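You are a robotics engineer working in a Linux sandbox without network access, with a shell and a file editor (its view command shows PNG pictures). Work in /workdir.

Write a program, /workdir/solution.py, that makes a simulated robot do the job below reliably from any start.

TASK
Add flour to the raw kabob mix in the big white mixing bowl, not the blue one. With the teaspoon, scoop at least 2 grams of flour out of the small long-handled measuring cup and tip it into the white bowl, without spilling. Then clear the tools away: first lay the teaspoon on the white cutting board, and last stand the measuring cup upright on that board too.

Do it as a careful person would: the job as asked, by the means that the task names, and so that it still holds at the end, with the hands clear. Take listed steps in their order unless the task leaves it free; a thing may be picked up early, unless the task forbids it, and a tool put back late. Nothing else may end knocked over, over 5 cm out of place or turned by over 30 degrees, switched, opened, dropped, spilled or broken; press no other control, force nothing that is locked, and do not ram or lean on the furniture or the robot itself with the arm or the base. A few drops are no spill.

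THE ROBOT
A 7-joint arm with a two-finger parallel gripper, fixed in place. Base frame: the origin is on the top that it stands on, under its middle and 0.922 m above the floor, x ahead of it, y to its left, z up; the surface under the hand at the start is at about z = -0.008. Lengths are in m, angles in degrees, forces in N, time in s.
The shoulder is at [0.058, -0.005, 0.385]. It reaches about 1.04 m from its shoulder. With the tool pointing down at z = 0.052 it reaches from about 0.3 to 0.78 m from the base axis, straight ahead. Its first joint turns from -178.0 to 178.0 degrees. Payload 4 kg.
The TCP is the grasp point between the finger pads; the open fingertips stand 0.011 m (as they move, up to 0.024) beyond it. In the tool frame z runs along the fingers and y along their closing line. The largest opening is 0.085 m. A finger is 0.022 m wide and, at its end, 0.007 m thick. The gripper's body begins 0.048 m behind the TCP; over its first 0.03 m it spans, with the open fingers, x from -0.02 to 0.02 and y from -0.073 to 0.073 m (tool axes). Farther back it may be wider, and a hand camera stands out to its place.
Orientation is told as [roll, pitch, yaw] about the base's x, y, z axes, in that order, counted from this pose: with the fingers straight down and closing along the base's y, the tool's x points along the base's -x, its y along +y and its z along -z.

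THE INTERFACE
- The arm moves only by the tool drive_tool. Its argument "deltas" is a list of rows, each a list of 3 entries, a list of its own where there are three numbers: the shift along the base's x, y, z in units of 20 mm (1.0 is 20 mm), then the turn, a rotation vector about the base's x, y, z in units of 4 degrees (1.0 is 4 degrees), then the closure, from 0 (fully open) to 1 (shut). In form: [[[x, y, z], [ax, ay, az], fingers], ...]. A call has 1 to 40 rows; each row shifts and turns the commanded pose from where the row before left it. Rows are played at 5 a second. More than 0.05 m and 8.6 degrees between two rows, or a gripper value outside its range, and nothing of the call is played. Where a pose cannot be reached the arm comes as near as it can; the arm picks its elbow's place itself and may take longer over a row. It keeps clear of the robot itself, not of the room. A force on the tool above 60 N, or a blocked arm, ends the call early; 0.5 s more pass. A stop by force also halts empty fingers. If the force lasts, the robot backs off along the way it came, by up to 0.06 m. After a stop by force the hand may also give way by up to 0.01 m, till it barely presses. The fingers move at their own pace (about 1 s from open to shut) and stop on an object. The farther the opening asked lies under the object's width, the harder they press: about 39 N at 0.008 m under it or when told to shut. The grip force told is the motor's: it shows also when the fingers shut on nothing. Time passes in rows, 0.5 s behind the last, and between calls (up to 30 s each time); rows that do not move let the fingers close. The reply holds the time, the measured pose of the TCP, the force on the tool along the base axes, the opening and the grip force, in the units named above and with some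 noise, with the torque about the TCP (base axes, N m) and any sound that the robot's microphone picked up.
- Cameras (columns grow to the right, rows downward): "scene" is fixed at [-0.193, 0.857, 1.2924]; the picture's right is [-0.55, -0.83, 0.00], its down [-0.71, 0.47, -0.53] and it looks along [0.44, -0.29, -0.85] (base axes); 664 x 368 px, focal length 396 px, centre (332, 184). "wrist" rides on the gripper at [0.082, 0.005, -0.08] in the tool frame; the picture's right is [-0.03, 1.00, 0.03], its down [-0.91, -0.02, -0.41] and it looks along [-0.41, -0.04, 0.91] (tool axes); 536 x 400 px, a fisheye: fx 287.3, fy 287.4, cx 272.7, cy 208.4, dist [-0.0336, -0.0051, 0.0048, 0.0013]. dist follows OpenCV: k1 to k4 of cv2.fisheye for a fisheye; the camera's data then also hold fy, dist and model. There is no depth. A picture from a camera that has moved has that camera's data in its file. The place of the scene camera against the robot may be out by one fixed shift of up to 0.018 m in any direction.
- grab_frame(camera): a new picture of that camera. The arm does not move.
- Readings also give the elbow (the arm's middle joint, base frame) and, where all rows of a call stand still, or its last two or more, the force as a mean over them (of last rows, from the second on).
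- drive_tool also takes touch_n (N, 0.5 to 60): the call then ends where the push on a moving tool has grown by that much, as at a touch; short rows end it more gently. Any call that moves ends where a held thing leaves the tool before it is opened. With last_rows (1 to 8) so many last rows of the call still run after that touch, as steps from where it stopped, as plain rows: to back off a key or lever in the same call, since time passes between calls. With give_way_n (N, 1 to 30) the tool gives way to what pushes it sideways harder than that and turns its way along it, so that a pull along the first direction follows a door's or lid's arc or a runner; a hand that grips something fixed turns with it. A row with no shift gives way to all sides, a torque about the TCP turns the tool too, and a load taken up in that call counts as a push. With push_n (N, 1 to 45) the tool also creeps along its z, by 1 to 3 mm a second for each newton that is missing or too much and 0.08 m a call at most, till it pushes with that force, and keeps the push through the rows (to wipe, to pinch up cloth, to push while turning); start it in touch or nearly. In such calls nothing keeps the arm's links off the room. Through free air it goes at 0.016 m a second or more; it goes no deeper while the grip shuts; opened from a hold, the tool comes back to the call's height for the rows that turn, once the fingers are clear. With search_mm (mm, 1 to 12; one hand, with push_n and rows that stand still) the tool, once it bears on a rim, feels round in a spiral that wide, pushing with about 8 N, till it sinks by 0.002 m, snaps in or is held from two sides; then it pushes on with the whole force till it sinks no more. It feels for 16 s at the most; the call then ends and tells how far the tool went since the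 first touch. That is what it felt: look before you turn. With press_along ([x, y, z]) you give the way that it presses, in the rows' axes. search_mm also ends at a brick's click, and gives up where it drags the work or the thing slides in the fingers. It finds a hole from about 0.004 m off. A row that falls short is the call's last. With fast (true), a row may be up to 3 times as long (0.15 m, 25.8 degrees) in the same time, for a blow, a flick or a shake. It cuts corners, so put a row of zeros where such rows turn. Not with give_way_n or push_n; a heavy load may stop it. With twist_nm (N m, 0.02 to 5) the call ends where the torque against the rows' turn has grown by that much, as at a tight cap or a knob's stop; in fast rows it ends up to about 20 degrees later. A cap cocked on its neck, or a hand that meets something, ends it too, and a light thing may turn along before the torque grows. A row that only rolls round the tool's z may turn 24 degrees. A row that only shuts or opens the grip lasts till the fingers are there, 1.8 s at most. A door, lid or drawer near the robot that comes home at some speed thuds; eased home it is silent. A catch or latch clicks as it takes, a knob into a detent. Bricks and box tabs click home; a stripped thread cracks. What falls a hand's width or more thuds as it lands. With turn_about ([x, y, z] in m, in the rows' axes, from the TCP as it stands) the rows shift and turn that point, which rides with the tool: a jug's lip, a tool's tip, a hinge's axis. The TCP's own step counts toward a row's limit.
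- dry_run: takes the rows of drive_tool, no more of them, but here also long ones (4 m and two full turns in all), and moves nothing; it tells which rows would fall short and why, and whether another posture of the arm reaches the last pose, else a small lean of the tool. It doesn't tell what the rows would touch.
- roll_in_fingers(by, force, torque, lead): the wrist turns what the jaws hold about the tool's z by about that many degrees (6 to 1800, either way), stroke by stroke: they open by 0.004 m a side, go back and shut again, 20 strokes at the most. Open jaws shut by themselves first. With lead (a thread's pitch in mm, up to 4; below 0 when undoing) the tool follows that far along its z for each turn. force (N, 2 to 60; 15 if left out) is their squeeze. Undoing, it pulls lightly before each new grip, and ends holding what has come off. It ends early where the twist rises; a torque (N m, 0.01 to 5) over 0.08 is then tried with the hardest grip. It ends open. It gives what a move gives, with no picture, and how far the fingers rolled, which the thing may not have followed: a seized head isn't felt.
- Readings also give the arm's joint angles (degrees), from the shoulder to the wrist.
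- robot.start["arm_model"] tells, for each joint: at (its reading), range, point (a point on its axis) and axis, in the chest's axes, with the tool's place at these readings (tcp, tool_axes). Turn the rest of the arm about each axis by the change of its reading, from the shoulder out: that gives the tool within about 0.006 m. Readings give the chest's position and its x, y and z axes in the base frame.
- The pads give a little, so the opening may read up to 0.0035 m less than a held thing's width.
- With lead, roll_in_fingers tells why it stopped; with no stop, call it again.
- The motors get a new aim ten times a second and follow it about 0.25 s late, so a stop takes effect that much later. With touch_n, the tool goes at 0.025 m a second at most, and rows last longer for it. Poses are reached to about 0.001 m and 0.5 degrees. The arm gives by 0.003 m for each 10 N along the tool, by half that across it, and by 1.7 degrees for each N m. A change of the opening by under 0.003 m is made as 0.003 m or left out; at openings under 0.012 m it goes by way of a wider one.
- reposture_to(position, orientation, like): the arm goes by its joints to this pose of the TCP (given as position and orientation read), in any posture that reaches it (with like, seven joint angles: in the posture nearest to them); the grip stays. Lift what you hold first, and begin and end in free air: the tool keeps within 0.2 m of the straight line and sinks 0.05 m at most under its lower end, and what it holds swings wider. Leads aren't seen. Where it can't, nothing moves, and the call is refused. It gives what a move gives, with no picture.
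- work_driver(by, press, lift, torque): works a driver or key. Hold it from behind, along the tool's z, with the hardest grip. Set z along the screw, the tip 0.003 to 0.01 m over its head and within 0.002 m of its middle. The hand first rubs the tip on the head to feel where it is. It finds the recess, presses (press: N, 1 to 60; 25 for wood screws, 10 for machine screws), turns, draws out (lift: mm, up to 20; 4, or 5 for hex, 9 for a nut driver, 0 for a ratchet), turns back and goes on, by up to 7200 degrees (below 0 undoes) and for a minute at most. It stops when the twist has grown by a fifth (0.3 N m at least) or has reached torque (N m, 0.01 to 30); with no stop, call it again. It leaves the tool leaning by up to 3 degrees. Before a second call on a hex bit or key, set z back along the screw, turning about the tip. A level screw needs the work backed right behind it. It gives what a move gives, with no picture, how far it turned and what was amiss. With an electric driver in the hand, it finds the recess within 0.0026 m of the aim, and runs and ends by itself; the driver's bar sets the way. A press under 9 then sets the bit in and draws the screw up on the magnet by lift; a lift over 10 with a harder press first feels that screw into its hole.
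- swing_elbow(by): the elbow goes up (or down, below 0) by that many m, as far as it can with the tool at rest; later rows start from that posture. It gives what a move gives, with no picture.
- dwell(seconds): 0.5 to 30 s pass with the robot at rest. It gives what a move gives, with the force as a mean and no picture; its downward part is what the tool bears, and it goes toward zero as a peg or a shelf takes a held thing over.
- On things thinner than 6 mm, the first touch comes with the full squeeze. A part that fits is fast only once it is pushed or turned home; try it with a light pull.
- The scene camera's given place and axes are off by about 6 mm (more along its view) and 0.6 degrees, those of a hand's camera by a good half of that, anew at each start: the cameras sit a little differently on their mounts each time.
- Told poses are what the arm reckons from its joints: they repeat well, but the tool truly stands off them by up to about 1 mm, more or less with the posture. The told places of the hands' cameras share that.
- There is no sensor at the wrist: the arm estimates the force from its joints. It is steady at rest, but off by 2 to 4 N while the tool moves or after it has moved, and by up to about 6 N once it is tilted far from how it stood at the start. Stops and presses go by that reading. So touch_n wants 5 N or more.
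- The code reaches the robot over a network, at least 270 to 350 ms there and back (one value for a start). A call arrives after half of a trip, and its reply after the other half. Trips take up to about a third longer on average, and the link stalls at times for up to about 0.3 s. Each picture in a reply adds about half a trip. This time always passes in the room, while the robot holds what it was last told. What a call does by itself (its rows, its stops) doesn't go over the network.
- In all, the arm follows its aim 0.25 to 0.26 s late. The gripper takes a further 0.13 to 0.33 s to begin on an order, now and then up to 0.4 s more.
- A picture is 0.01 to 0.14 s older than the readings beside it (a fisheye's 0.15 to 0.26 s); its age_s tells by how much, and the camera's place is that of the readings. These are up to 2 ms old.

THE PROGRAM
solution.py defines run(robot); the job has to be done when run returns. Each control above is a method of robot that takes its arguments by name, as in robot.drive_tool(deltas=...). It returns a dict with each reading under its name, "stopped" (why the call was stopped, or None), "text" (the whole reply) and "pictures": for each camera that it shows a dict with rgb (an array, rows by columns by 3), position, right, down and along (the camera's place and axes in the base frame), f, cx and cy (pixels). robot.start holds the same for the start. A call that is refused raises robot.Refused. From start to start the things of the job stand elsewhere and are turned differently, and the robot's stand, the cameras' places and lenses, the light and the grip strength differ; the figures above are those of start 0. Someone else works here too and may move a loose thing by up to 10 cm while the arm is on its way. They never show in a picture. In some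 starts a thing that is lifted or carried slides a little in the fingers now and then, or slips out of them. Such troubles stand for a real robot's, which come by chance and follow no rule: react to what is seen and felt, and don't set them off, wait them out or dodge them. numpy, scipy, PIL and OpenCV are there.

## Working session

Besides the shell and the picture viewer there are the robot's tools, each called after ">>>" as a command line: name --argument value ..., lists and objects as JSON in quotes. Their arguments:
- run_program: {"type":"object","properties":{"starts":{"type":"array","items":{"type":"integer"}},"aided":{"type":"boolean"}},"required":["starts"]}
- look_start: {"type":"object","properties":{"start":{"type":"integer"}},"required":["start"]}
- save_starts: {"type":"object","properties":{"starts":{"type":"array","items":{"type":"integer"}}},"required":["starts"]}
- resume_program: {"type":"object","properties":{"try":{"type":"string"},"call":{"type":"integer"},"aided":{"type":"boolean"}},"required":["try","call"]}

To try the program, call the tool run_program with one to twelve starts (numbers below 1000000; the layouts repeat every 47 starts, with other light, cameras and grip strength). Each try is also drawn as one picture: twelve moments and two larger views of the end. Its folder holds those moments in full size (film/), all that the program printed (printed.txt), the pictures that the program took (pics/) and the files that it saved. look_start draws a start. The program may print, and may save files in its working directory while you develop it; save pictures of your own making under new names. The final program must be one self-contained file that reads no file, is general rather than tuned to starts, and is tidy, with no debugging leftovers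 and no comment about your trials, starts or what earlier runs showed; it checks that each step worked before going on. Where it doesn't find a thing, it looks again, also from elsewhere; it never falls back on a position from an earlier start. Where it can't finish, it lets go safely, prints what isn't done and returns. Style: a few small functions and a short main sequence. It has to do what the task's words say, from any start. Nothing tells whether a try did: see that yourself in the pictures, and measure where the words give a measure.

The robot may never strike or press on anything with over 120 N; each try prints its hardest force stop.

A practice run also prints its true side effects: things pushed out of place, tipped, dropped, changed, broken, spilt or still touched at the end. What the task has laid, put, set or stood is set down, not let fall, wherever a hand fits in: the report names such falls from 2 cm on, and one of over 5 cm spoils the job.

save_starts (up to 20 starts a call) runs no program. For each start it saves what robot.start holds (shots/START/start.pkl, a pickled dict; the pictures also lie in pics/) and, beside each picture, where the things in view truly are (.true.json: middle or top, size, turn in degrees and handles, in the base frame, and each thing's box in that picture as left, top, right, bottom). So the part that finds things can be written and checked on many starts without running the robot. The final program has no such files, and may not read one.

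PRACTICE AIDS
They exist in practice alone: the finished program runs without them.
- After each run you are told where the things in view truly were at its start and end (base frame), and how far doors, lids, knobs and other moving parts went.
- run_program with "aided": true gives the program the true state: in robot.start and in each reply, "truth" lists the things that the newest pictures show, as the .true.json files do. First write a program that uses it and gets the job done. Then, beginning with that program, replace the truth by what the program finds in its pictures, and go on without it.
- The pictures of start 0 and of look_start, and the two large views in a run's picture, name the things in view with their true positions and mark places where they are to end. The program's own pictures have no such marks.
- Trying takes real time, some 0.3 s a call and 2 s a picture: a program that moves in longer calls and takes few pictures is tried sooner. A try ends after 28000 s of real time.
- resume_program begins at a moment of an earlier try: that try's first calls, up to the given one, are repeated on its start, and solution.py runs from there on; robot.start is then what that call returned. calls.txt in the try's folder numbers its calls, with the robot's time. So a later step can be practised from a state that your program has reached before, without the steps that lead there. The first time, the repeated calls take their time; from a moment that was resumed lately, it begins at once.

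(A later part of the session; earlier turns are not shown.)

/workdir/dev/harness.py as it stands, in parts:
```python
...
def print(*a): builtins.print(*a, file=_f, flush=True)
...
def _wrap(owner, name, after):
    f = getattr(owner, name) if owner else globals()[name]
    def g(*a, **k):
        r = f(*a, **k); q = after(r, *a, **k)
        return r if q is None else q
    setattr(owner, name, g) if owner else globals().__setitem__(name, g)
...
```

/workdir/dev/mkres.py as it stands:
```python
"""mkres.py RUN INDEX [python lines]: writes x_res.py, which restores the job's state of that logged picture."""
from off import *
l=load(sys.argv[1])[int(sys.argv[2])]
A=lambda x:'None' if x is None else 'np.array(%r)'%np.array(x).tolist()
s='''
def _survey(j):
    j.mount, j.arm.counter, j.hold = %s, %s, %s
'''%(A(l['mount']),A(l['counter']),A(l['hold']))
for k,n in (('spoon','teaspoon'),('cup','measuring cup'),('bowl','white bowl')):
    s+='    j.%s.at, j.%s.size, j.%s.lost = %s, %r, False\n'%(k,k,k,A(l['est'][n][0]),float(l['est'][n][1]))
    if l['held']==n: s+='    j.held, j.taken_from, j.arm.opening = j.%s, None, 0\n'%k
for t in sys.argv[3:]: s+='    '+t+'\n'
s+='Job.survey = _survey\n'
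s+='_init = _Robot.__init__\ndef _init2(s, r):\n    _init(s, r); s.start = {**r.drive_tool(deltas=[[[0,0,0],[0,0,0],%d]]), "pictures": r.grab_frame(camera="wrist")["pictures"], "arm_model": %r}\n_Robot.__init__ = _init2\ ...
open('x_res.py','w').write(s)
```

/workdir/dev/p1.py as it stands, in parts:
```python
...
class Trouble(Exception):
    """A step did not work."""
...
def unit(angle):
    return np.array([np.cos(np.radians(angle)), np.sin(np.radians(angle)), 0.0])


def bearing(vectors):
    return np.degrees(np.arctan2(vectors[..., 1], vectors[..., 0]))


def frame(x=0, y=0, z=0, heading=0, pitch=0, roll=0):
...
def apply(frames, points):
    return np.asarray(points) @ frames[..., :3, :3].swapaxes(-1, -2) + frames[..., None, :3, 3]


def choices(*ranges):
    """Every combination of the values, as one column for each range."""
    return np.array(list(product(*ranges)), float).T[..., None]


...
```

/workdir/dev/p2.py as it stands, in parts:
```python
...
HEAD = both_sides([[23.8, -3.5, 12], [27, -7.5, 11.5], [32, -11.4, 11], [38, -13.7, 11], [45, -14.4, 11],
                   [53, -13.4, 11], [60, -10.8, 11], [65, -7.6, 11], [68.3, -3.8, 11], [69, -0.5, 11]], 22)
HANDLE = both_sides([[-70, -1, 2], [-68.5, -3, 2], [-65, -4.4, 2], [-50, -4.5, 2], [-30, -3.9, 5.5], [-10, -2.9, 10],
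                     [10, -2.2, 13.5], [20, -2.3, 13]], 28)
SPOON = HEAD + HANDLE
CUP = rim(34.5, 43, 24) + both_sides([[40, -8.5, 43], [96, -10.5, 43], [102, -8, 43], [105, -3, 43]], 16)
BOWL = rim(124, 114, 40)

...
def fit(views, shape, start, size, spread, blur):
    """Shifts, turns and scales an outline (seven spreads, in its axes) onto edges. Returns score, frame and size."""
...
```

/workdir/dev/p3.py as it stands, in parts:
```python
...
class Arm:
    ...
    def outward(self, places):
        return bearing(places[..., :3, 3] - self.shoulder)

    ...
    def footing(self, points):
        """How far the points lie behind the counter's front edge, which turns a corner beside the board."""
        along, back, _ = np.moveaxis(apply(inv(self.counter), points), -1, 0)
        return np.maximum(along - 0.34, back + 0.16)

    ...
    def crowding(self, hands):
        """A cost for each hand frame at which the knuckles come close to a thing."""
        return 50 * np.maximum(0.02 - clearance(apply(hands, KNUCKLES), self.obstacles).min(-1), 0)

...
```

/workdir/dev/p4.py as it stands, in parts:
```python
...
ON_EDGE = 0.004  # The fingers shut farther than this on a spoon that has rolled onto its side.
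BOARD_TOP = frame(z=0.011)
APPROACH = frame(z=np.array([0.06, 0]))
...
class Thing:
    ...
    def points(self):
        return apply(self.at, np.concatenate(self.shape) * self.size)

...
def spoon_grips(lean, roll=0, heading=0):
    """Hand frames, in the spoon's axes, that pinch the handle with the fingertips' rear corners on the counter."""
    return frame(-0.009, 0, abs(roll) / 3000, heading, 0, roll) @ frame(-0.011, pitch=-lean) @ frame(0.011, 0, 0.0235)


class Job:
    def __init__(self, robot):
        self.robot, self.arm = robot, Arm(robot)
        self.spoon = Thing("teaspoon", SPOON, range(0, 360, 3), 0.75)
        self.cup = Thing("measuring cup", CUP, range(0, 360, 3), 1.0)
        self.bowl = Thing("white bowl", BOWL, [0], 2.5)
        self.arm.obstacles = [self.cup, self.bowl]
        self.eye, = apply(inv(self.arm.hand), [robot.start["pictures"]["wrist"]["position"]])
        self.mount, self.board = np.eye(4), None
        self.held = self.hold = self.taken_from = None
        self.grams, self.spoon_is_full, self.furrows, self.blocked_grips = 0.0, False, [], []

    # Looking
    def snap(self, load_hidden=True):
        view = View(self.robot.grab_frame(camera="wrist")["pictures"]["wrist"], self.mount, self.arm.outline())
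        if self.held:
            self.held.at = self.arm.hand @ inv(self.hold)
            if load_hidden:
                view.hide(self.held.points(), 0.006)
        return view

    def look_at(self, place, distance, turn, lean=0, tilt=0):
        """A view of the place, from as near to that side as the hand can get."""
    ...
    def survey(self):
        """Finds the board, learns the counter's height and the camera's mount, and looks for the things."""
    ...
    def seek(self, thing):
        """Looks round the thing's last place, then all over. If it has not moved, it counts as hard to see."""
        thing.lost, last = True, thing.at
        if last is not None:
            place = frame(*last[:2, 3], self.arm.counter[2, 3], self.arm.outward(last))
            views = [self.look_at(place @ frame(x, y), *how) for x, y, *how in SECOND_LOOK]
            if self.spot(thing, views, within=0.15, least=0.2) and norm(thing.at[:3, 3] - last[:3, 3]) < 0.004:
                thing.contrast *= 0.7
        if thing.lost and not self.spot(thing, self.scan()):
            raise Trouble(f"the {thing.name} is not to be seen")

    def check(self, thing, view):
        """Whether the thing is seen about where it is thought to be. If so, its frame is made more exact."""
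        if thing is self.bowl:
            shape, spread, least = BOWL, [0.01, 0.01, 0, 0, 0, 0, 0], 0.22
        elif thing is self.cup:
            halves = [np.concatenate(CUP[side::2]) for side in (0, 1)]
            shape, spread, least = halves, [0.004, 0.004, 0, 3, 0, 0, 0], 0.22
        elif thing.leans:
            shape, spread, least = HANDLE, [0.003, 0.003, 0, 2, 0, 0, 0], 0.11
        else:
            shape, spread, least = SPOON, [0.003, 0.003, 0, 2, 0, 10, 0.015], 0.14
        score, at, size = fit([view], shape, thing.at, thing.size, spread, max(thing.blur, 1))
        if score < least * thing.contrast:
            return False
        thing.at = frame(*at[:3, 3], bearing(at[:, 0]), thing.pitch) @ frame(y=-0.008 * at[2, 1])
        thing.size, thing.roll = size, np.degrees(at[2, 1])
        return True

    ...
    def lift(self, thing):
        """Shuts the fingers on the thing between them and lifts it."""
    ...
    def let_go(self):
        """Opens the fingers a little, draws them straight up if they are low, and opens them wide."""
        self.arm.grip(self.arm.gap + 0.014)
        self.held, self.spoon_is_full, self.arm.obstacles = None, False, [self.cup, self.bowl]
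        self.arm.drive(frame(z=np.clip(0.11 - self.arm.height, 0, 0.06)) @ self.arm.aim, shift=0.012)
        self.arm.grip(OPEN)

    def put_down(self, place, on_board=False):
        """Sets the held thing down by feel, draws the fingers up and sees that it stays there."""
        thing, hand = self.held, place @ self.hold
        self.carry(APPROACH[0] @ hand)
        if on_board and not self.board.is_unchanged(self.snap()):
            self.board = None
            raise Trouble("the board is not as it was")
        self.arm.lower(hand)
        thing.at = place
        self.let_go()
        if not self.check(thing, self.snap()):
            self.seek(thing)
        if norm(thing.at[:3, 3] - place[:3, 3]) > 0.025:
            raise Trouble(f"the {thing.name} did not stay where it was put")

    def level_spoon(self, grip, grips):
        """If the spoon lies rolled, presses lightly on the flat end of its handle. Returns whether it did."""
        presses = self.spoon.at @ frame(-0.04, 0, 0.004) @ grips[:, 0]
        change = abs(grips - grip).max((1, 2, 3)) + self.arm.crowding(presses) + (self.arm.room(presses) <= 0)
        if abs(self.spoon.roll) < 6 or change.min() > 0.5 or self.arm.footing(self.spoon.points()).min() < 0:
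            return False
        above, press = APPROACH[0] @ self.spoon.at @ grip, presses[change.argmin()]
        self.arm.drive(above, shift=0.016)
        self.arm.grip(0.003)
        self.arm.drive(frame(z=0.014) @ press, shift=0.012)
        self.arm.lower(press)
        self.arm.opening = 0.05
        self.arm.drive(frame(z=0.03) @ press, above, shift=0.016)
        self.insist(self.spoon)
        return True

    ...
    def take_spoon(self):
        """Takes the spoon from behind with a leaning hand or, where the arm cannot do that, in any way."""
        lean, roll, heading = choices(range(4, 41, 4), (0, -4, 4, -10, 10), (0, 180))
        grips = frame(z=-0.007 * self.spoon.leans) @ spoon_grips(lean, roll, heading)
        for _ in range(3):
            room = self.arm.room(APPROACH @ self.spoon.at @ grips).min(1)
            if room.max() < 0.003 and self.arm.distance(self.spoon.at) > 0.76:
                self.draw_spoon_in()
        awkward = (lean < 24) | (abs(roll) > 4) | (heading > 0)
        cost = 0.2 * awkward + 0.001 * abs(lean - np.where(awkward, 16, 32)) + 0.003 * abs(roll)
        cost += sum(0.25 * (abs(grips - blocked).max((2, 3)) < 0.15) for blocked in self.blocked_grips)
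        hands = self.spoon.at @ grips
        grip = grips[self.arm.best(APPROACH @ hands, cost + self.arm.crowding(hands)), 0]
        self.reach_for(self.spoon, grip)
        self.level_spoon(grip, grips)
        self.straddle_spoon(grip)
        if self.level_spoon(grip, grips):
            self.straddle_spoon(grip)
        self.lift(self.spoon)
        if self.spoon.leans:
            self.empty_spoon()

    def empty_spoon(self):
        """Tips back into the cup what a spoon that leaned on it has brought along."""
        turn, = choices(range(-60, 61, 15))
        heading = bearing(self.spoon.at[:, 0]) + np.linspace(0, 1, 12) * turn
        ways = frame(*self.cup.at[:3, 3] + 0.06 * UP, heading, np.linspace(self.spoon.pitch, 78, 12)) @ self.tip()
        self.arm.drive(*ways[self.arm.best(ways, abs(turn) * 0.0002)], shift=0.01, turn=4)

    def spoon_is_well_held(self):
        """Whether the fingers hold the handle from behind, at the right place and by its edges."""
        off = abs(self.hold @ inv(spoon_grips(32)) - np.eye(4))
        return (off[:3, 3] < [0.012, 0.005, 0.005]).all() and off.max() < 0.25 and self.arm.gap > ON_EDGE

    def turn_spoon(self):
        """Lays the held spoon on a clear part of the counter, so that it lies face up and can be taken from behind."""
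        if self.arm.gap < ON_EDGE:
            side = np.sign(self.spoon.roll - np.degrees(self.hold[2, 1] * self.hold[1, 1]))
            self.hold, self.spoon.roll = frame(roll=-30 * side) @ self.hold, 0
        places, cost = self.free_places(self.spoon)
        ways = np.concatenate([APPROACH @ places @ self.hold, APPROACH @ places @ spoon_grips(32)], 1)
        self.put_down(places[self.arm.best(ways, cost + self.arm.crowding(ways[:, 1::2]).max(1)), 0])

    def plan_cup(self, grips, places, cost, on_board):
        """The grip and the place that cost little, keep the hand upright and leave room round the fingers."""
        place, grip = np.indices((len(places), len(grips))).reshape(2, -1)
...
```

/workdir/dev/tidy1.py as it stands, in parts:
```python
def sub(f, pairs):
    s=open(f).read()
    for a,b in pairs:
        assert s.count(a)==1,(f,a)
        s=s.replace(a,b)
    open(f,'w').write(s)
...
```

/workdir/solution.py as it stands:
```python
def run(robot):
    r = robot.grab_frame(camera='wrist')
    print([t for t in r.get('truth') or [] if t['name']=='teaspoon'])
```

```bash
cd /workdir/dev; head -6 tidy1.py > sub.py; python3 - <<'E'
from sub import sub
sub('p2.py',[('SPOON = HEAD + HANDLE\n','SPOON = HEAD + HANDLE\nFACE_DOWN = [apply(frame(z=0.015, pitch=3, roll=180), part) for part in SPOON]\n')])
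sub('p4.py',[
('''        self.grams, self.spoon_is_full, self.furrows, self.blocked_grips = 0.0, False, [], []
''','''        self.spoon_is_full = self.spoon_is_floury = False
        self.grams, self.furrows, self.blocked_grips = 0.0, [], []
'''),
('''            raise Trouble(f"the {thing.name} is not to be seen")

''','''            raise Trouble(f"the {thing.name} is not to be seen")
        if thing is self.spoon and not thing.leans:
            self.see_face()

    def see_face(self):
        """Looks at the spoon from both of its sides to tell whether it lies face up or face down."""
        spoon = self.spoon
        x, y, _ = unit(bearing(spoon.at[:, 1]) - self.arm.outward(spoon.at))
        views = [self.look_at(spoon.at, 0.28, 0, side * x, -side * y) for side in (30, -30)]
        up, down = (fit(views, shape, spoon.at, spoon.size, [0.004, 0.004, 0, 3, 0, 8, 0.01], 1)
                    for shape in (SPOON, FACE_DOWN))
        spoon.shape = SPOON if up[0] > down[0] else FACE_DOWN

'''),
('''        thing.lost, last = True, thing.at
''','''        thing.lost, last = True, thing.at
        if thing is self.spoon:
            thing.shape = SPOON
'''),
('shape, spread, least = SPOON, [0.003','shape, spread, least = thing.shape, [0.003'),
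('''        self.held, self.spoon_is_full, self.arm.obstacles = None, False, [self.cup, self.bowl]
''','''        self.held, self.arm.obstacles = None, [self.cup, self.bowl]
        self.spoon_is_full = self.spoon_is_floury = False
'''),
('''        if abs(self.spoon.roll) < 6 or change.min() > 0.5 or self.arm.footing(self.spoon.points()).min() < 0:
''','''        rolled = abs(self.spoon.roll) > 6 and self.spoon.shape is SPOON
        if not rolled or change.min() > 0.5 or self.arm.footing(self.spoon.points()).min() < 0:
'''),
('''        grips = frame(z=-0.007 * self.spoon.leans) @ spoon_grips(lean, roll, heading)
''','''        grips = frame(z=-0.007 * self.spoon.leans) @ spoon_grips(lean, roll, heading)
        awkward = (lean < 24) | (abs(roll) > 4) | (heading > 0)
        cost = 0.2 * awkward + 0.001 * abs(lean - np.where(awkward, 16, 32)) + 0.003 * abs(roll)
        if self.spoon.shape is FACE_DOWN:
            lean, roll, heading = choices((0, 8), (ASLANT, -ASLANT), (0, 180))
            grips, cost = np.r_[grips, frame(BACK) @ spoon_grips(lean, roll, heading)], np.r_[cost, 0.002 * lean - 0.3]
'''),
('''        awkward = (lean < 24) | (abs(roll) > 4) | (heading > 0)
        cost = 0.2 * awkward + 0.001 * abs(lean - np.where(awkward, 16, 32)) + 0.003 * abs(roll)
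        cost += sum''','''        cost += sum'''),
('''        self.lift(self.spoon)
        if self.spoon.leans:
            self.empty_spoon()
''','''        self.spoon_is_floury = self.spoon.leans
        self.lift(self.spoon)
        if self.spoon_is_floury:
            self.empty_spoon()
'''),
('''        turn, = choices(range(-60, 61, 15))
''','''        self.spoon_is_floury = False
        turn, = choices(range(-120, 121, 15))
'''),
('''        return (off[:3, 3] < [0.012, 0.005, 0.005]).all() and off.max() < 0.25 and self.arm.gap > ON_EDGE
''','''        level = self.arm.gap > ON_EDGE and abs(self.spoon.roll) < 10 and self.spoon.shape is SPOON
        return level and (off[:3, 3] < [0.012, 0.005, 0.005]).all() and off.max() < 0.25
'''),
('''        if self.arm.gap < ON_EDGE:
            side = np.sign(self.spoon.roll - np.degrees(self.hold[2, 1] * self.hold[1, 1]))
            self.hold, self.spoon.roll = frame(roll=-30 * side) @ self.hold, 0
''','''        on_edge = self.arm.gap < ON_EDGE
        if on_edge:
            slant = np.degrees(self.hold[2, 1] * np.sign(self.hold[1, 1]))
            side = np.sign(self.spoon.roll - slant) * (-1 if self.spoon.shape is SPOON else 1)
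            self.hold = frame(z=0.01, roll=30 * side - slant) @ frame(z=-0.01) @ self.hold
            self.spoon.roll, self.spoon.shape = 0, SPOON
'''),
('''cost + self.arm.crowding(ways[:, 1::2]).max(1)), 0])
''','''cost + self.arm.crowding(ways[:, 1::2]).max(1)), 0])
        if on_edge:
            self.see_face()
'''),
('''            self.let_go()
        for thing in things:''','''            self.let_go()
        if self.spoon_is_floury:
            self.empty_spoon()
        for thing in things:'''),
('BOARD_TOP = ','ASLANT, BACK = 35, -0.025\nBOARD_TOP = '),
])
E
cat >> harness.py <<'E'
def _face(r, j): print('    face', np.round(_last[-2:], 2), 'up' if j.spoon.shape is SPOON else 'DOWN', _T and _T['teaspoon'].get('tilt')); _last.clear()
_wrap(Job, 'see_face', _face)
E
cat > x_flip.py <<'E'
def _run(robot):
    job = Job(robot); job.survey(); arm = job.arm
    def show(t): job.snap(); print('STATE', t, _T['teaspoon'].get('tilt'), _T['teaspoon']['foot_top_z'], arm.gap, arm.reading['gripper_force'])
    job.see_face()
    for k in range(5):
        try:
            if job.spoon.lost: job.seek(job.spoon)
            job.take_spoon(); show('taken')
            if job.spoon_is_well_held(): break
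            job.turn_spoon(); show('laid')
        except Trouble as e:
            print('Trouble', e); job.spoon.lost = True; job.let_go()
E
python3 mkres.py 047_start46 13; ./mk.sh dev "x_res.py x_flip.py"
```

```text
1185 ../solution.py
```

>>> resume_program --try "047_start46" --call 44 --aided true

```text
start 46: the program ran to its end; ended at 254 s after 58 calls; force stops 0; side effects: teaspoon is still touched; picture: runs/052_start46/film.png
truly, at the start (base frame, m): teaspoon middle [0.488, 0.468, 0.005], turned -107.0 degrees; measuring cup of flour middle [0.557, 0.349, 0.02], turned -133.0 degrees; mixing bowl middle [0.709, 0.146, 0.054], turned 139.0 degrees; cutting board middle [0.255, 0.708, 0.004], turned -42.0 degrees; bamboo skewer middle [0.35, 0.537, 0.012], turned 46.0 degrees; bamboo skewer middle [0.347, 0.544, 0.012], turned 47.0 degrees; bamboo skewer middle [0.338, 0.544, 0.012], turned 48.0 degrees; bamboo skewer middle [0.335, 0.55, 0.012], turned 49.0 degrees; bamboo skewer middle [0.332, 0.557, 0.012], turned 50.0 degrees
truly, at the end (base frame, m): teaspoon middle [0.436, 0.463, 0.065], turned 70.0 degrees; measuring cup of flour middle [0.557, 0.349, 0.02], turned -133.0 degrees; mixing bowl middle [0.709, 0.146, 0.054], turned 139.0 degrees; cutting board middle [0.255, 0.708, 0.004], turned -42.0 degrees; bamboo skewer middle [0.35, 0.537, 0.012], turned 46.0 degrees; bamboo skewer middle [0.347, 0.544, 0.012], turned 47.0 degrees; bamboo skewer middle [0.338, 0.544, 0.012], turned 48.0 degrees; bamboo skewer middle [0.335, 0.55, 0.012], turned 49.0 degrees; bamboo skewer middle [0.332, 0.557, 0.012], turned 50.0 degrees; piece of red onion middle [0.435, 0.641, 0.017], turned 58.0 degrees; tomato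 wedge middle [0.351, 0.631, 0.024], turned 118.0 degrees; piece of green pepper middle [0.296, 0.622, 0.02], turned -103.0 degrees; piece of green pepper middle [0.33, 0.644, 0.022], turned -106.0 degrees; tomato wedge middle [0.394, 0.669, 0.024], turned -74.0 degrees; piece of red onion middle [0.477, 0.69, 0.017], turned 38.0 degrees; tomato wedge middle [0.424, 0.696, 0.024], turned -67.0 degrees
```

```bash
cd /workdir; cut -c1-150 $(ls -d runs/* | tail -1)/dbg.txt
```

```text
#0 see_face/look_at 131.5 [ 13  48  -5 114 -79  35 124] 0.0853 0.0
#1 see_face/look_at 142.1 [ 67  62   1  52  19  80 -16] 0.0853 0.0
    face [0.2  0.36] DOWN 176
    best take_spoon room 22 [[-63.0, 37.0, 31.0], [-69.0, 35.0, 39.0]]
#2 take_spoon/reach_for/insist 150.5 [ 27  59  -6  88 -55  34  28] 0.0853 0.0
    check teaspoon True [0.27] ([-0.2, 1.3, -0.6], -1.3, 0.02) 5
    lower -1.5
#3 take_spoon/straddle_spoon/insist 159.7 [ 25  66 -11  87 -58  28  34] 0.0238 0.0
    check teaspoon True [0.3] ([2.4, 2.0, -0.6], -0.1, 0.018) -5
#4  165.0 [ 26  59  -8  89 -55  32  28] 0.0022 88.0
STATE taken 126 [0.05, 0.084] 0.0022 88.0
    best turn_spoon room 17 [[-16.0, 90.0, -125.0], [-86.0, 26.0, 137.0]]
    STOPPED drive_tool stopped in row 32: the held thing left the tool; the commanded pose is now the measured one [48.3, 77.9, 38.7, 38.4, -49.9, 97.
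Trouble stopped in row 32: the held thing left the tool; the commanded pose is now the measured one
#5 seek/look_at 190.4 [ 33  42  -3  84 -26  55  66] 0.0853 0.1
#6 seek/look_at 196.4 [ 49  26  -1 133   0 -11   1] 0.0853 0.0
#7 seek/look_at 201.4 [ 66  42   1  84  28  55 -67] 0.0853 0.1
    spot teaspoon True [0.38 0.14 0.14] ([-0.1, -1.2, 0.4], 1.4, 0.018) 0
#8 seek/see_face/look_at 209.1 [ 84  47   5 104  57  39 -77] 0.0853 0.1
#9 seek/see_face/look_at 218.6 [ 28  55  -1  72 -29  65  33] 0.0853 0.0
    face [0.4 0.2] up 13
    best take_spoon room 17 [[51.0, -18.0, -26.0], [39.0, -23.0, -13.0]]
#10 take_spoon/reach_for/insist 226.8 [ 15  62 -42 110 -54 -20  97] 0.0853 0.0
    check teaspoon True [0.43] ([0.5, -1.1, 0.4], 0.2, 0.004) -11
    lower -1.3
#11 take_spoon/level_spoon/insist 238.7 [ 15  62 -43 110 -53 -21  95] 0.05 0.2
    check teaspoon True [0.32] ([-0.3, -1.7, 0.4], 0.8, 0.003) -2
    lower 0.3
#12 take_spoon/straddle_spoon/insist 248.2 [ 14  72 -44 108 -44 -26  93] 0.0241 0.1
    check teaspoon True [0.34] ([0.2, -1.5, 0.4], 0.4, -0.002) -1
#13  253.5 [ 16  61 -41 110 -53 -19  95] 0.0072 93.9
STATE taken 2 [0.058, 0.073] 0.0072 93.9
END 253.5 0.0
```

```bash
cd /workdir; ls dev; wc -l dev/p?.py; cat dev/mk.sh
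```

```text
aid1.py
aid2.py
bad.pkl
d0.txt
d1.txt
d2.txt
dbg.txt
dry.out
dry.py
ends.py
final_v1.py
fl.py
fl1.txt
fl2.txt
harness.py
k.py
lib0.py
lib1.py
m.png
mc.py
mc2.py
mc3.py
mk.sh
mkres.py
mo.py
mont.py
mp.py
o13.txt
off.py
old
p1.py
p2.py
p3.py
p4.py
q32.pkl
s27.png
sc0.png
sc1.png
sc2.png
se.py
sh.py
sh2.py
sm.sh
sub.py
t1.py
t10.py
t11.py
t12.py
t13.py
t14.py
t15.py
t16.py
t17.py
t18.py
t19.py
t2.py
t20.py
t21.py
t22.py
t23.py
t24.py
t25.py
t3.py
t4.py
t5.py
t6.py
t7.py
t8.py
t9.py
tab.py
tb.py
tidy1.py
tr.py
ts.py
tu.py
vis.py
wr0.png
x1.py
x_cal.py
x_drop.py
x_flip.py
x_grip.py
x_res.py
x_side.py
   61 dev/p1.py
  250 dev/p2.py
  215 dev/p3.py
  559 dev/p4.py
 1085 total
#!/bin/bash
# mk.sh final | dev | override [extra.py]
cd /workdir/dev
cat p1.py p2.py p3.py p4.py > ../solution.py
if [ "$1" != final ]; then cat harness.py >> ../solution.py; echo "OVERRIDE = $([ $1 = override ] && echo True || echo False)" >> ../solution.py; [ -n "$2" ] && cat $2 >> ../solution.py; fi
python3 -c "exec(open('/workdir/solution.py').read())" && wc -l ../solution.py
```

```bash
cd /workdir; cat dev/p1.py dev/p2.py
```

```text
"""Spoons flour from the measuring cup into the white bowl, then puts the teaspoon and the cup on the cutting board.

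Lengths are in m and angles in degrees. Frames are 4 x 4 arrays, or arrays of them where many ways are weighed at once.
The hand's x points to its camera and its z to the wrist. The spoon's x points to its tip, the cup's along its handle.
The board's x points to the work space beside it and its y away from the robot.
"""
from contextlib import suppress
from itertools import product

import cv2
import numpy as np
from numpy.linalg import inv, norm
from scipy import ndimage
from scipy.optimize import least_squares
from scipy.spatial.transform import Rotation


class Trouble(Exception):
    """A step did not work."""


# ---------------------------------------------------------------- geometry

UP = np.array([0.0, 0.0, 1.0])


def wrap(angle):
    return (angle + 180) % 360 - 180


def unit(angle):
    return np.array([np.cos(np.radians(angle)), np.sin(np.radians(angle)), 0.0])


def bearing(vectors):
    return np.degrees(np.arctan2(vectors[..., 1], vectors[..., 0]))


def frame(x=0, y=0, z=0, heading=0, pitch=0, roll=0):
    numbers = np.stack(np.broadcast_arrays(x, y, z, heading, pitch, roll), -1)
    rows = numbers.reshape(-1, 6)
    frames = np.tile(np.eye(4), (len(rows), 1, 1))
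    frames[:, :3, :3] = Rotation.from_euler("ZYX", rows[:, 3:], degrees=True).as_matrix()
    frames[:, :3, 3] = rows[:, :3]
    return frames.reshape(*numbers.shape[:-1], 4, 4)


def apply(frames, points):
    return np.asarray(points) @ frames[..., :3, :3].swapaxes(-1, -2) + frames[..., None, :3, 3]


def choices(*ranges):
    """Every combination of the values, as one column for each range."""
    return np.array(list(product(*ranges)), float).T[..., None]


def grid(base, xs, ys, step):
    x, y = np.meshgrid(np.arange(*xs, step), np.arange(*ys, step))
    return apply(base, np.dstack([x, y, 0 * x]))


# ---------------------------------------------------------------- sight

def both_sides(corners, count):
    """Evenly spaced points along a line of corners (mm) on a thing's right, and along its mirror image."""
    corners = np.array(corners) / 1000
    along = np.r_[0, np.cumsum(norm(np.diff(corners, axis=0), axis=1))]
    side = np.array([np.interp(np.linspace(0, along[-1], count), along, c) for c in corners.T]).T
    return [side, side[::-1] * [1, -1, 1]]


def rim(radius, height, count):
    return both_sides([radius * unit(angle) + height * UP for angle in range(-176, 0, 4)], count)


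HEAD = both_sides([[23.8, -3.5, 12], [27, -7.5, 11.5], [32, -11.4, 11], [38, -13.7, 11], [45, -14.4, 11],
                   [53, -13.4, 11], [60, -10.8, 11], [65, -7.6, 11], [68.3, -3.8, 11], [69, -0.5, 11]], 22)
HANDLE = both_sides([[-70, -1, 2], [-68.5, -3, 2], [-65, -4.4, 2], [-50, -4.5, 2], [-30, -3.9, 5.5], [-10, -2.9, 10],
                     [10, -2.2, 13.5], [20, -2.3, 13]], 28)
SPOON = HEAD + HANDLE
FACE_DOWN = [apply(frame(z=0.015, pitch=3, roll=180), part) for part in SPOON]
CUP = rim(34.5, 43, 24) + both_sides([[40, -8.5, 43], [96, -10.5, 43], [102, -8, 43], [105, -3, 43]], 16)
BOWL = rim(124, 114, 40)


class View:
    """One picture, with its camera's place and the part of it that the hand and its load leave clear."""

    def __init__(self, picture, mount=np.eye(4), hidden=()):
        self.picture, self.rgb, self.edge_maps = picture, np.float32(picture["rgb"]), {}
        self.told = frame(*picture["position"])
        self.told[:3, :3] = np.array([picture[axis] for axis in ("right", "down", "along")]).T
        self.camera, self.fisheye = self.told @ mount, picture.get("model") == "fisheye"
        height, width, _ = self.rgb.shape
        self.clear = np.pad(np.ones((height - 6, width - 6), np.float32), 3)
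        if self.fisheye:
            self.clear *= cv2.circle(0 * self.clear, (width // 2, height // 2), width // 2, 1, -1)
        for corners in hidden:
            self.hide(corners)

    def hide(self, corners, margin=0):
        corners = np.concatenate([corners + margin * unit(angle) for angle in range(0, 360, 45)])
        cv2.fillConvexPoly(self.clear, cv2.convexHull(np.int32(self.project(corners).round())), 0)

    def project(self, points):
        local, lens = apply(inv(self.camera), points), self.picture
        off = np.hypot(local[..., :1], local[..., 1:2]) + 1e-9
        angle = np.minimum(np.arctan2(off, local[..., 2:]), 1.5)
        bent = angle * np.polyval([*lens["dist"][::-1], 1], angle ** 2) if self.fisheye else np.tan(angle)
        focal, centre = [lens["f"], lens.get("fy", lens["f"])], [lens["cx"], lens["cy"]]
        return np.float32(local[..., :2] / off * bent * focal + centre)

    def edges(self, blur):
        """Edge directions as vectors at twice their angle, so that light on dark counts like dark on light."""
        if blur not in self.edge_maps:
            shade = cv2.GaussianBlur(np.log(self.rgb + 15), (0, 0), blur)
            edges = ((cv2.Scharr(shade, -1, 1, 0) + 1j * cv2.Scharr(shade, -1, 0, 1)) ** 2).sum(-1)
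            edges /= abs(edges) + 2 * np.median(abs(edges)) + 1e-9
            edges = np.dstack([edges.real, edges.imag])
            self.edge_maps[blur] = cv2.GaussianBlur(edges, (0, 0), blur) - cv2.GaussianBlur(edges, (0, 0), 12 * blur)
        return self.edge_maps[blur]

    def colours(self, points):
        """The colours at a grid of points, and which of the points are in sight."""
        pixels = self.project(points)
        return sample(self.rgb, pixels), sample(self.clear, pixels) > 0.5


def sample(image, pixels):
    return cv2.remap(image, pixels, None, cv2.INTER_LINEAR)


def support(views, points, directions, blur):
    """How well the views show edges through the points along the directions, and which points any of them sees."""
    total = count = 0
    for view in views:
        pixels = view.project(points)
        way = (view.project(points + 0.002 * directions) - pixels) @ [1, 1j]
        seen = sample(view.clear, pixels)
        total = total - seen * (sample(view.edges(blur), pixels) @ [1, 1j] * np.exp(-2j * np.angle(way))).real
        count = count + seen
    return total / np.maximum(count, min(len(views), 2.5)), count > 0


def verdict(parts):
    """One score from those of an outline's parts: the weakest counts as much as all together."""
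    return (np.min(parts, 0) + np.mean(parts, 0)) / 2


def search(views, shape, zone, headings, blur):
    """Frames for an outline in a level zone (frame, x range, y range), the likeliest first."""
    (base, *ranges), points, step, layer = zone, np.concatenate(shape), 0.002 * blur, 0.004
    heights = points[0, 2] + np.round((points[:, 2] - points[0, 2]) / layer) * layer
    slopes = np.concatenate([bearing(np.gradient(part, axis=0)) for part in shape])
    pad = int(norm(points[:, :2], axis=1).max() / step) + 2
    wide = grid(base, *np.add(ranges, [-pad * step, pad * step]), step)
    fields = {z: [np.float32(support(views, wide + z * UP, base[:3, :3] @ unit(angle), blur)[0]) for angle in (0, 45)]
              for z in set(heights)}
    places, scores = wide[pad:-pad, pad:-pad], []
    rows, columns, _ = places.shape
    for heading in headings:
        cells = np.round(apply(frame(heading=heading), points) / step).astype(int) + pad
        votes = (sum(float(share) * field[j:j + rows, i:i + columns]
                     for share, field in zip(unit(2 * (slope + heading)), fields[z]))
                 for (i, j, _), z, slope in zip(cells, heights, slopes))
        scores.append(verdict([sum(next(votes) for _ in part) / len(part) for part in shape]))
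    best, turn = np.max(scores, 0), bearing(base[:, 0]) + np.array(headings)[np.argmax(scores, 0)]
    peaks = best == ndimage.maximum_filter(best, int(0.02 / step))
    return frame(*places[peaks].T, turn[peaks])[np.argsort(-best[peaks])]


def match(views, shape, frames, blur, sizes=1.0):
    """How well the views show the outline at each of the frames."""
    parts = []
    for part in shape:
        ahead = np.gradient(part, axis=0)
        ahead = apply(frames, ahead / norm(ahead, axis=1, keepdims=True)) - frames[:, None, :3, 3]
        votes, seen = support(views, apply(frames, part * sizes), ahead, blur)
        parts.append(votes.sum(1) / np.maximum(seen.sum(1), 0.4 * len(part)))
    return verdict(parts)


def fit(views, shape, start, size, spread, blur):
    """Shifts, turns and scales an outline (seven spreads, in its axes) onto edges. Returns score, frame and size."""
    random, free = np.random.default_rng(0), np.sign(spread)
    trials = random.normal(size=(1500, 7))
    for step in 0.4 * 0.75 ** np.arange(10):
        *numbers, growth = (trials * spread).T
        frames, sizes = start @ frame(*numbers), size + growth
        scores = match(views, shape, frames, blur, sizes[:, None, None])
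        elite = np.argsort(0.004 * trials ** 2 @ free - scores)[:20]
        first, second, third = trials[random.choice(elite, (3, 300))]
        trials = np.r_[trials[elite], first + 0.4 * (second - third) + step * random.normal(size=first.shape)]
    return scores[elite[0]], frames[elite[0]], sizes[elite[0]]


def fits_on_rim(views, cup, heading, size):
    """Fits the handle of a spoon that leans on the cup's rim, with its tip in the cup or its end on the counter."""
    turn, side, pitch = choices(range(-24, 25, 2), np.arange(-0.018, 0.019, 0.002), (-26, -21, 22, 27, 32, 37, 42))
    along = np.where(pitch > 0, 0.07, -0.07) - 0.034 / np.sin(np.radians(pitch))
    frames = frame(*cup[:3, 3], heading + turn) @ frame(-0.034, side, 0.043, 0, pitch) @ frame(-along, 0, -0.011)
    starts = frames[np.argsort(-match(views, HANDLE, frames[:, 0], 1))[:8], 0]
    return [fit(views, HANDLE, at, size, [0.008, 0.002, 0.002, 2, 3, 0, 0], 0.75) for at in starts]


def is_blue(views, points):
    red, _, blue = sum(rgb[seen].sum(0) for rgb, seen in (view.colours(points[None]) for view in views))
    return blue > 1.25 * red


def find_board(views, zone, headings):
    """The frame of the pale rectangle that carries green and red vegetables, or None."""
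    step = 0.006
    points = grid(*zone, step)
    colours, seen = map(np.array, zip(*(view.colours(points) for view in views)))
    rgb = np.float32((colours * seen[..., None]).sum(0) / np.maximum(seen.sum(0), 1)[..., None])
    red, green, blue = np.moveaxis(rgb + 10, -1, 0)
    greens = np.float32((green > 1.1 * red) & (green > 1.8 * blue))
    reds = np.float32((red > 2.6 * green) & (red > 130))
    pale = np.maximum(np.clip((rgb.min(-1) - 50) / 50, 0, 1), np.maximum(greens, reds))
    food = np.minimum(cv2.blur(greens, (41, 41)) / 0.05, 1) * np.minimum(cv2.blur(reds, (61, 61)) / 0.005, 1)
    best, board = 0.15, None
    for heading in headings:
        local = abs(grid(frame(heading=-heading), (-0.3, 0.301), (-0.3, 0.301), step))
        beyond = (local[..., :2] - [0.206, 0.165]).max(-1)
        inner, outer = (beyond < 0) & (beyond > -0.05), (beyond > 0) & (beyond < 0.04)
        score = cv2.filter2D(pale, -1, inner / inner.sum() - outer / outer.sum()) * food
        if score.max() > best:
            best, board = score.max(), frame(*points.reshape(-1, 3)[score.argmax()], bearing(zone[0][:, 0]) + heading)
    if board is not None and inv(board)[1, 3] > 0:
        board = board @ frame(heading=180)
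    return board


def calibrate(views, points):
    """How the hand's camera sits on its mount, and the counter's height, from its grain at a grid of points."""
    sift, found, pairs = cv2.SIFT_create(2500, contrastThreshold=0.01), [], []
    for view in views:
        rgb, seen = view.colours(points)
        keys, marks = sift.detectAndCompute(np.uint8(rgb.mean(-1)), np.uint8(seen))
        if len(keys) < 20:
            continue
        places = points[0, 0] + np.array([key.pt for key in keys]) @ (points[[0, 1], [1, 0]] - points[0, 0])
        for other, other_places, other_marks in found:
            matches = cv2.BFMatcher(crossCheck=True).match(marks, other_marks)
            both = np.array([(places[m.queryIdx], other_places[m.trainIdx]) for m in matches])
            both = both[norm(both[:, 0] - both[:, 1], axis=1) < 0.025]
            pairs.append([(v, apply(inv(v.told), both[:, i])) for i, v in enumerate((view, other))])
        found.append((view, places, marks))
    if sum(len(pair[0][1]) for pair in pairs) < 50:
        raise Trouble("too little of the counter is seen")

    def land(view, rays, guess):
        camera = view.told @ frame(*guess[:3] / 1000, *guess[3:6] / 10)
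        rays = rays @ camera[:3, :3].T
        return 1000 * (camera[:2, 3] + rays[:, :2] * (guess[6] / 1000 - camera[2, 3]) / rays[:, 2:])

    def misfit(guess):
        apart = [(land(*a, guess) - land(*b, guess)).ravel() for a, b in pairs]
        return np.concatenate(apart + [guess[:6] / 100] * 2000)

    guess = np.zeros(7)
    for tolerance in (4, 0.5):
        guess = least_squares(misfit, guess, loss="cauchy", f_scale=tolerance).x
    return frame(*guess[:3] / 1000, *guess[3:6] / 10), guess[6] / 1000


def plain(view, points):
    """Which points of a 2 mm grid the view shows, and which of them look pale and smooth."""
    rgb, seen = view.colours(points)
    seen = ndimage.binary_erosion(seen, iterations=3, border_value=1)
    shade = cv2.GaussianBlur(np.log(rgb + 15), (0, 0), 0.8)
    rough = cv2.morphologyEx(shade, cv2.MORPH_GRADIENT, np.ones((3, 3))).max(-1)
    return seen, seen & (rough < 0.2) & (shade[..., 2] > np.percentile(shade[..., 2], 90) - 0.9)


class Board:
    """The bare part of the cutting board's top, as the views show it."""
    STEP, HALF = 0.002, np.array([0.26, 0.2])

    def __init__(self, top, views):
        self.top, self.points = top, grid(top, *zip(-self.HALF, self.HALF), self.STEP)
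        seen, smooth = map(np.array, zip(*(plain(view, self.points) for view in views)))
        patches, count = ndimage.label(ndimage.binary_opening(seen.any(0) & (smooth == seen).all(0), iterations=5))
        if not count:
            raise Trouble("no bare board is to be seen")
        self.bare = patches == np.bincount(patches[patches > 0]).argmax()
        self.open = self.bare.copy()
        self.open[:np.argmax(self.bare.sum(1) > 0.1 / self.STEP) + 8] = True

    def depth(self, area, points):
        """How far the points lie inside an area: the bare one, or the open one, which goes on past the front edge."""
        inside = (ndimage.distance_transform_edt(area) - ndimage.distance_transform_edt(~area)) * self.STEP
        cells = (apply(inv(self.top), points)[..., :2] + self.HALF) / self.STEP
        return ndimage.map_coordinates(inside.T, np.moveaxis(cells, -1, 0), order=1, mode="nearest")

    def is_unchanged(self, view):
        seen, smooth = plain(view, self.points)
        return (seen & ~smooth & self.bare).sum() < 0.3 * max((seen & self.bare).sum(), 1000)


def weigh(full, empty):
    """Grams of flour in the pale heap that only the first picture of the spoon's bowl (0.5 mm a pixel) shows."""
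    red, green, blue = np.moveaxis(full + 5, -1, 0)
    pale = (green > 0.65 * red) & (blue > 0.45 * red)
    white = np.percentile(green * pale, 93)
    changed = cv2.GaussianBlur(abs(full - empty).mean(-1), (0, 0), 4) > 0.12 * white
    area = ndimage.binary_opening(pale & changed & (green > 0.7 * white), iterations=4).sum() / 4
    return 3.4 * (area / 640) ** 1.5
```

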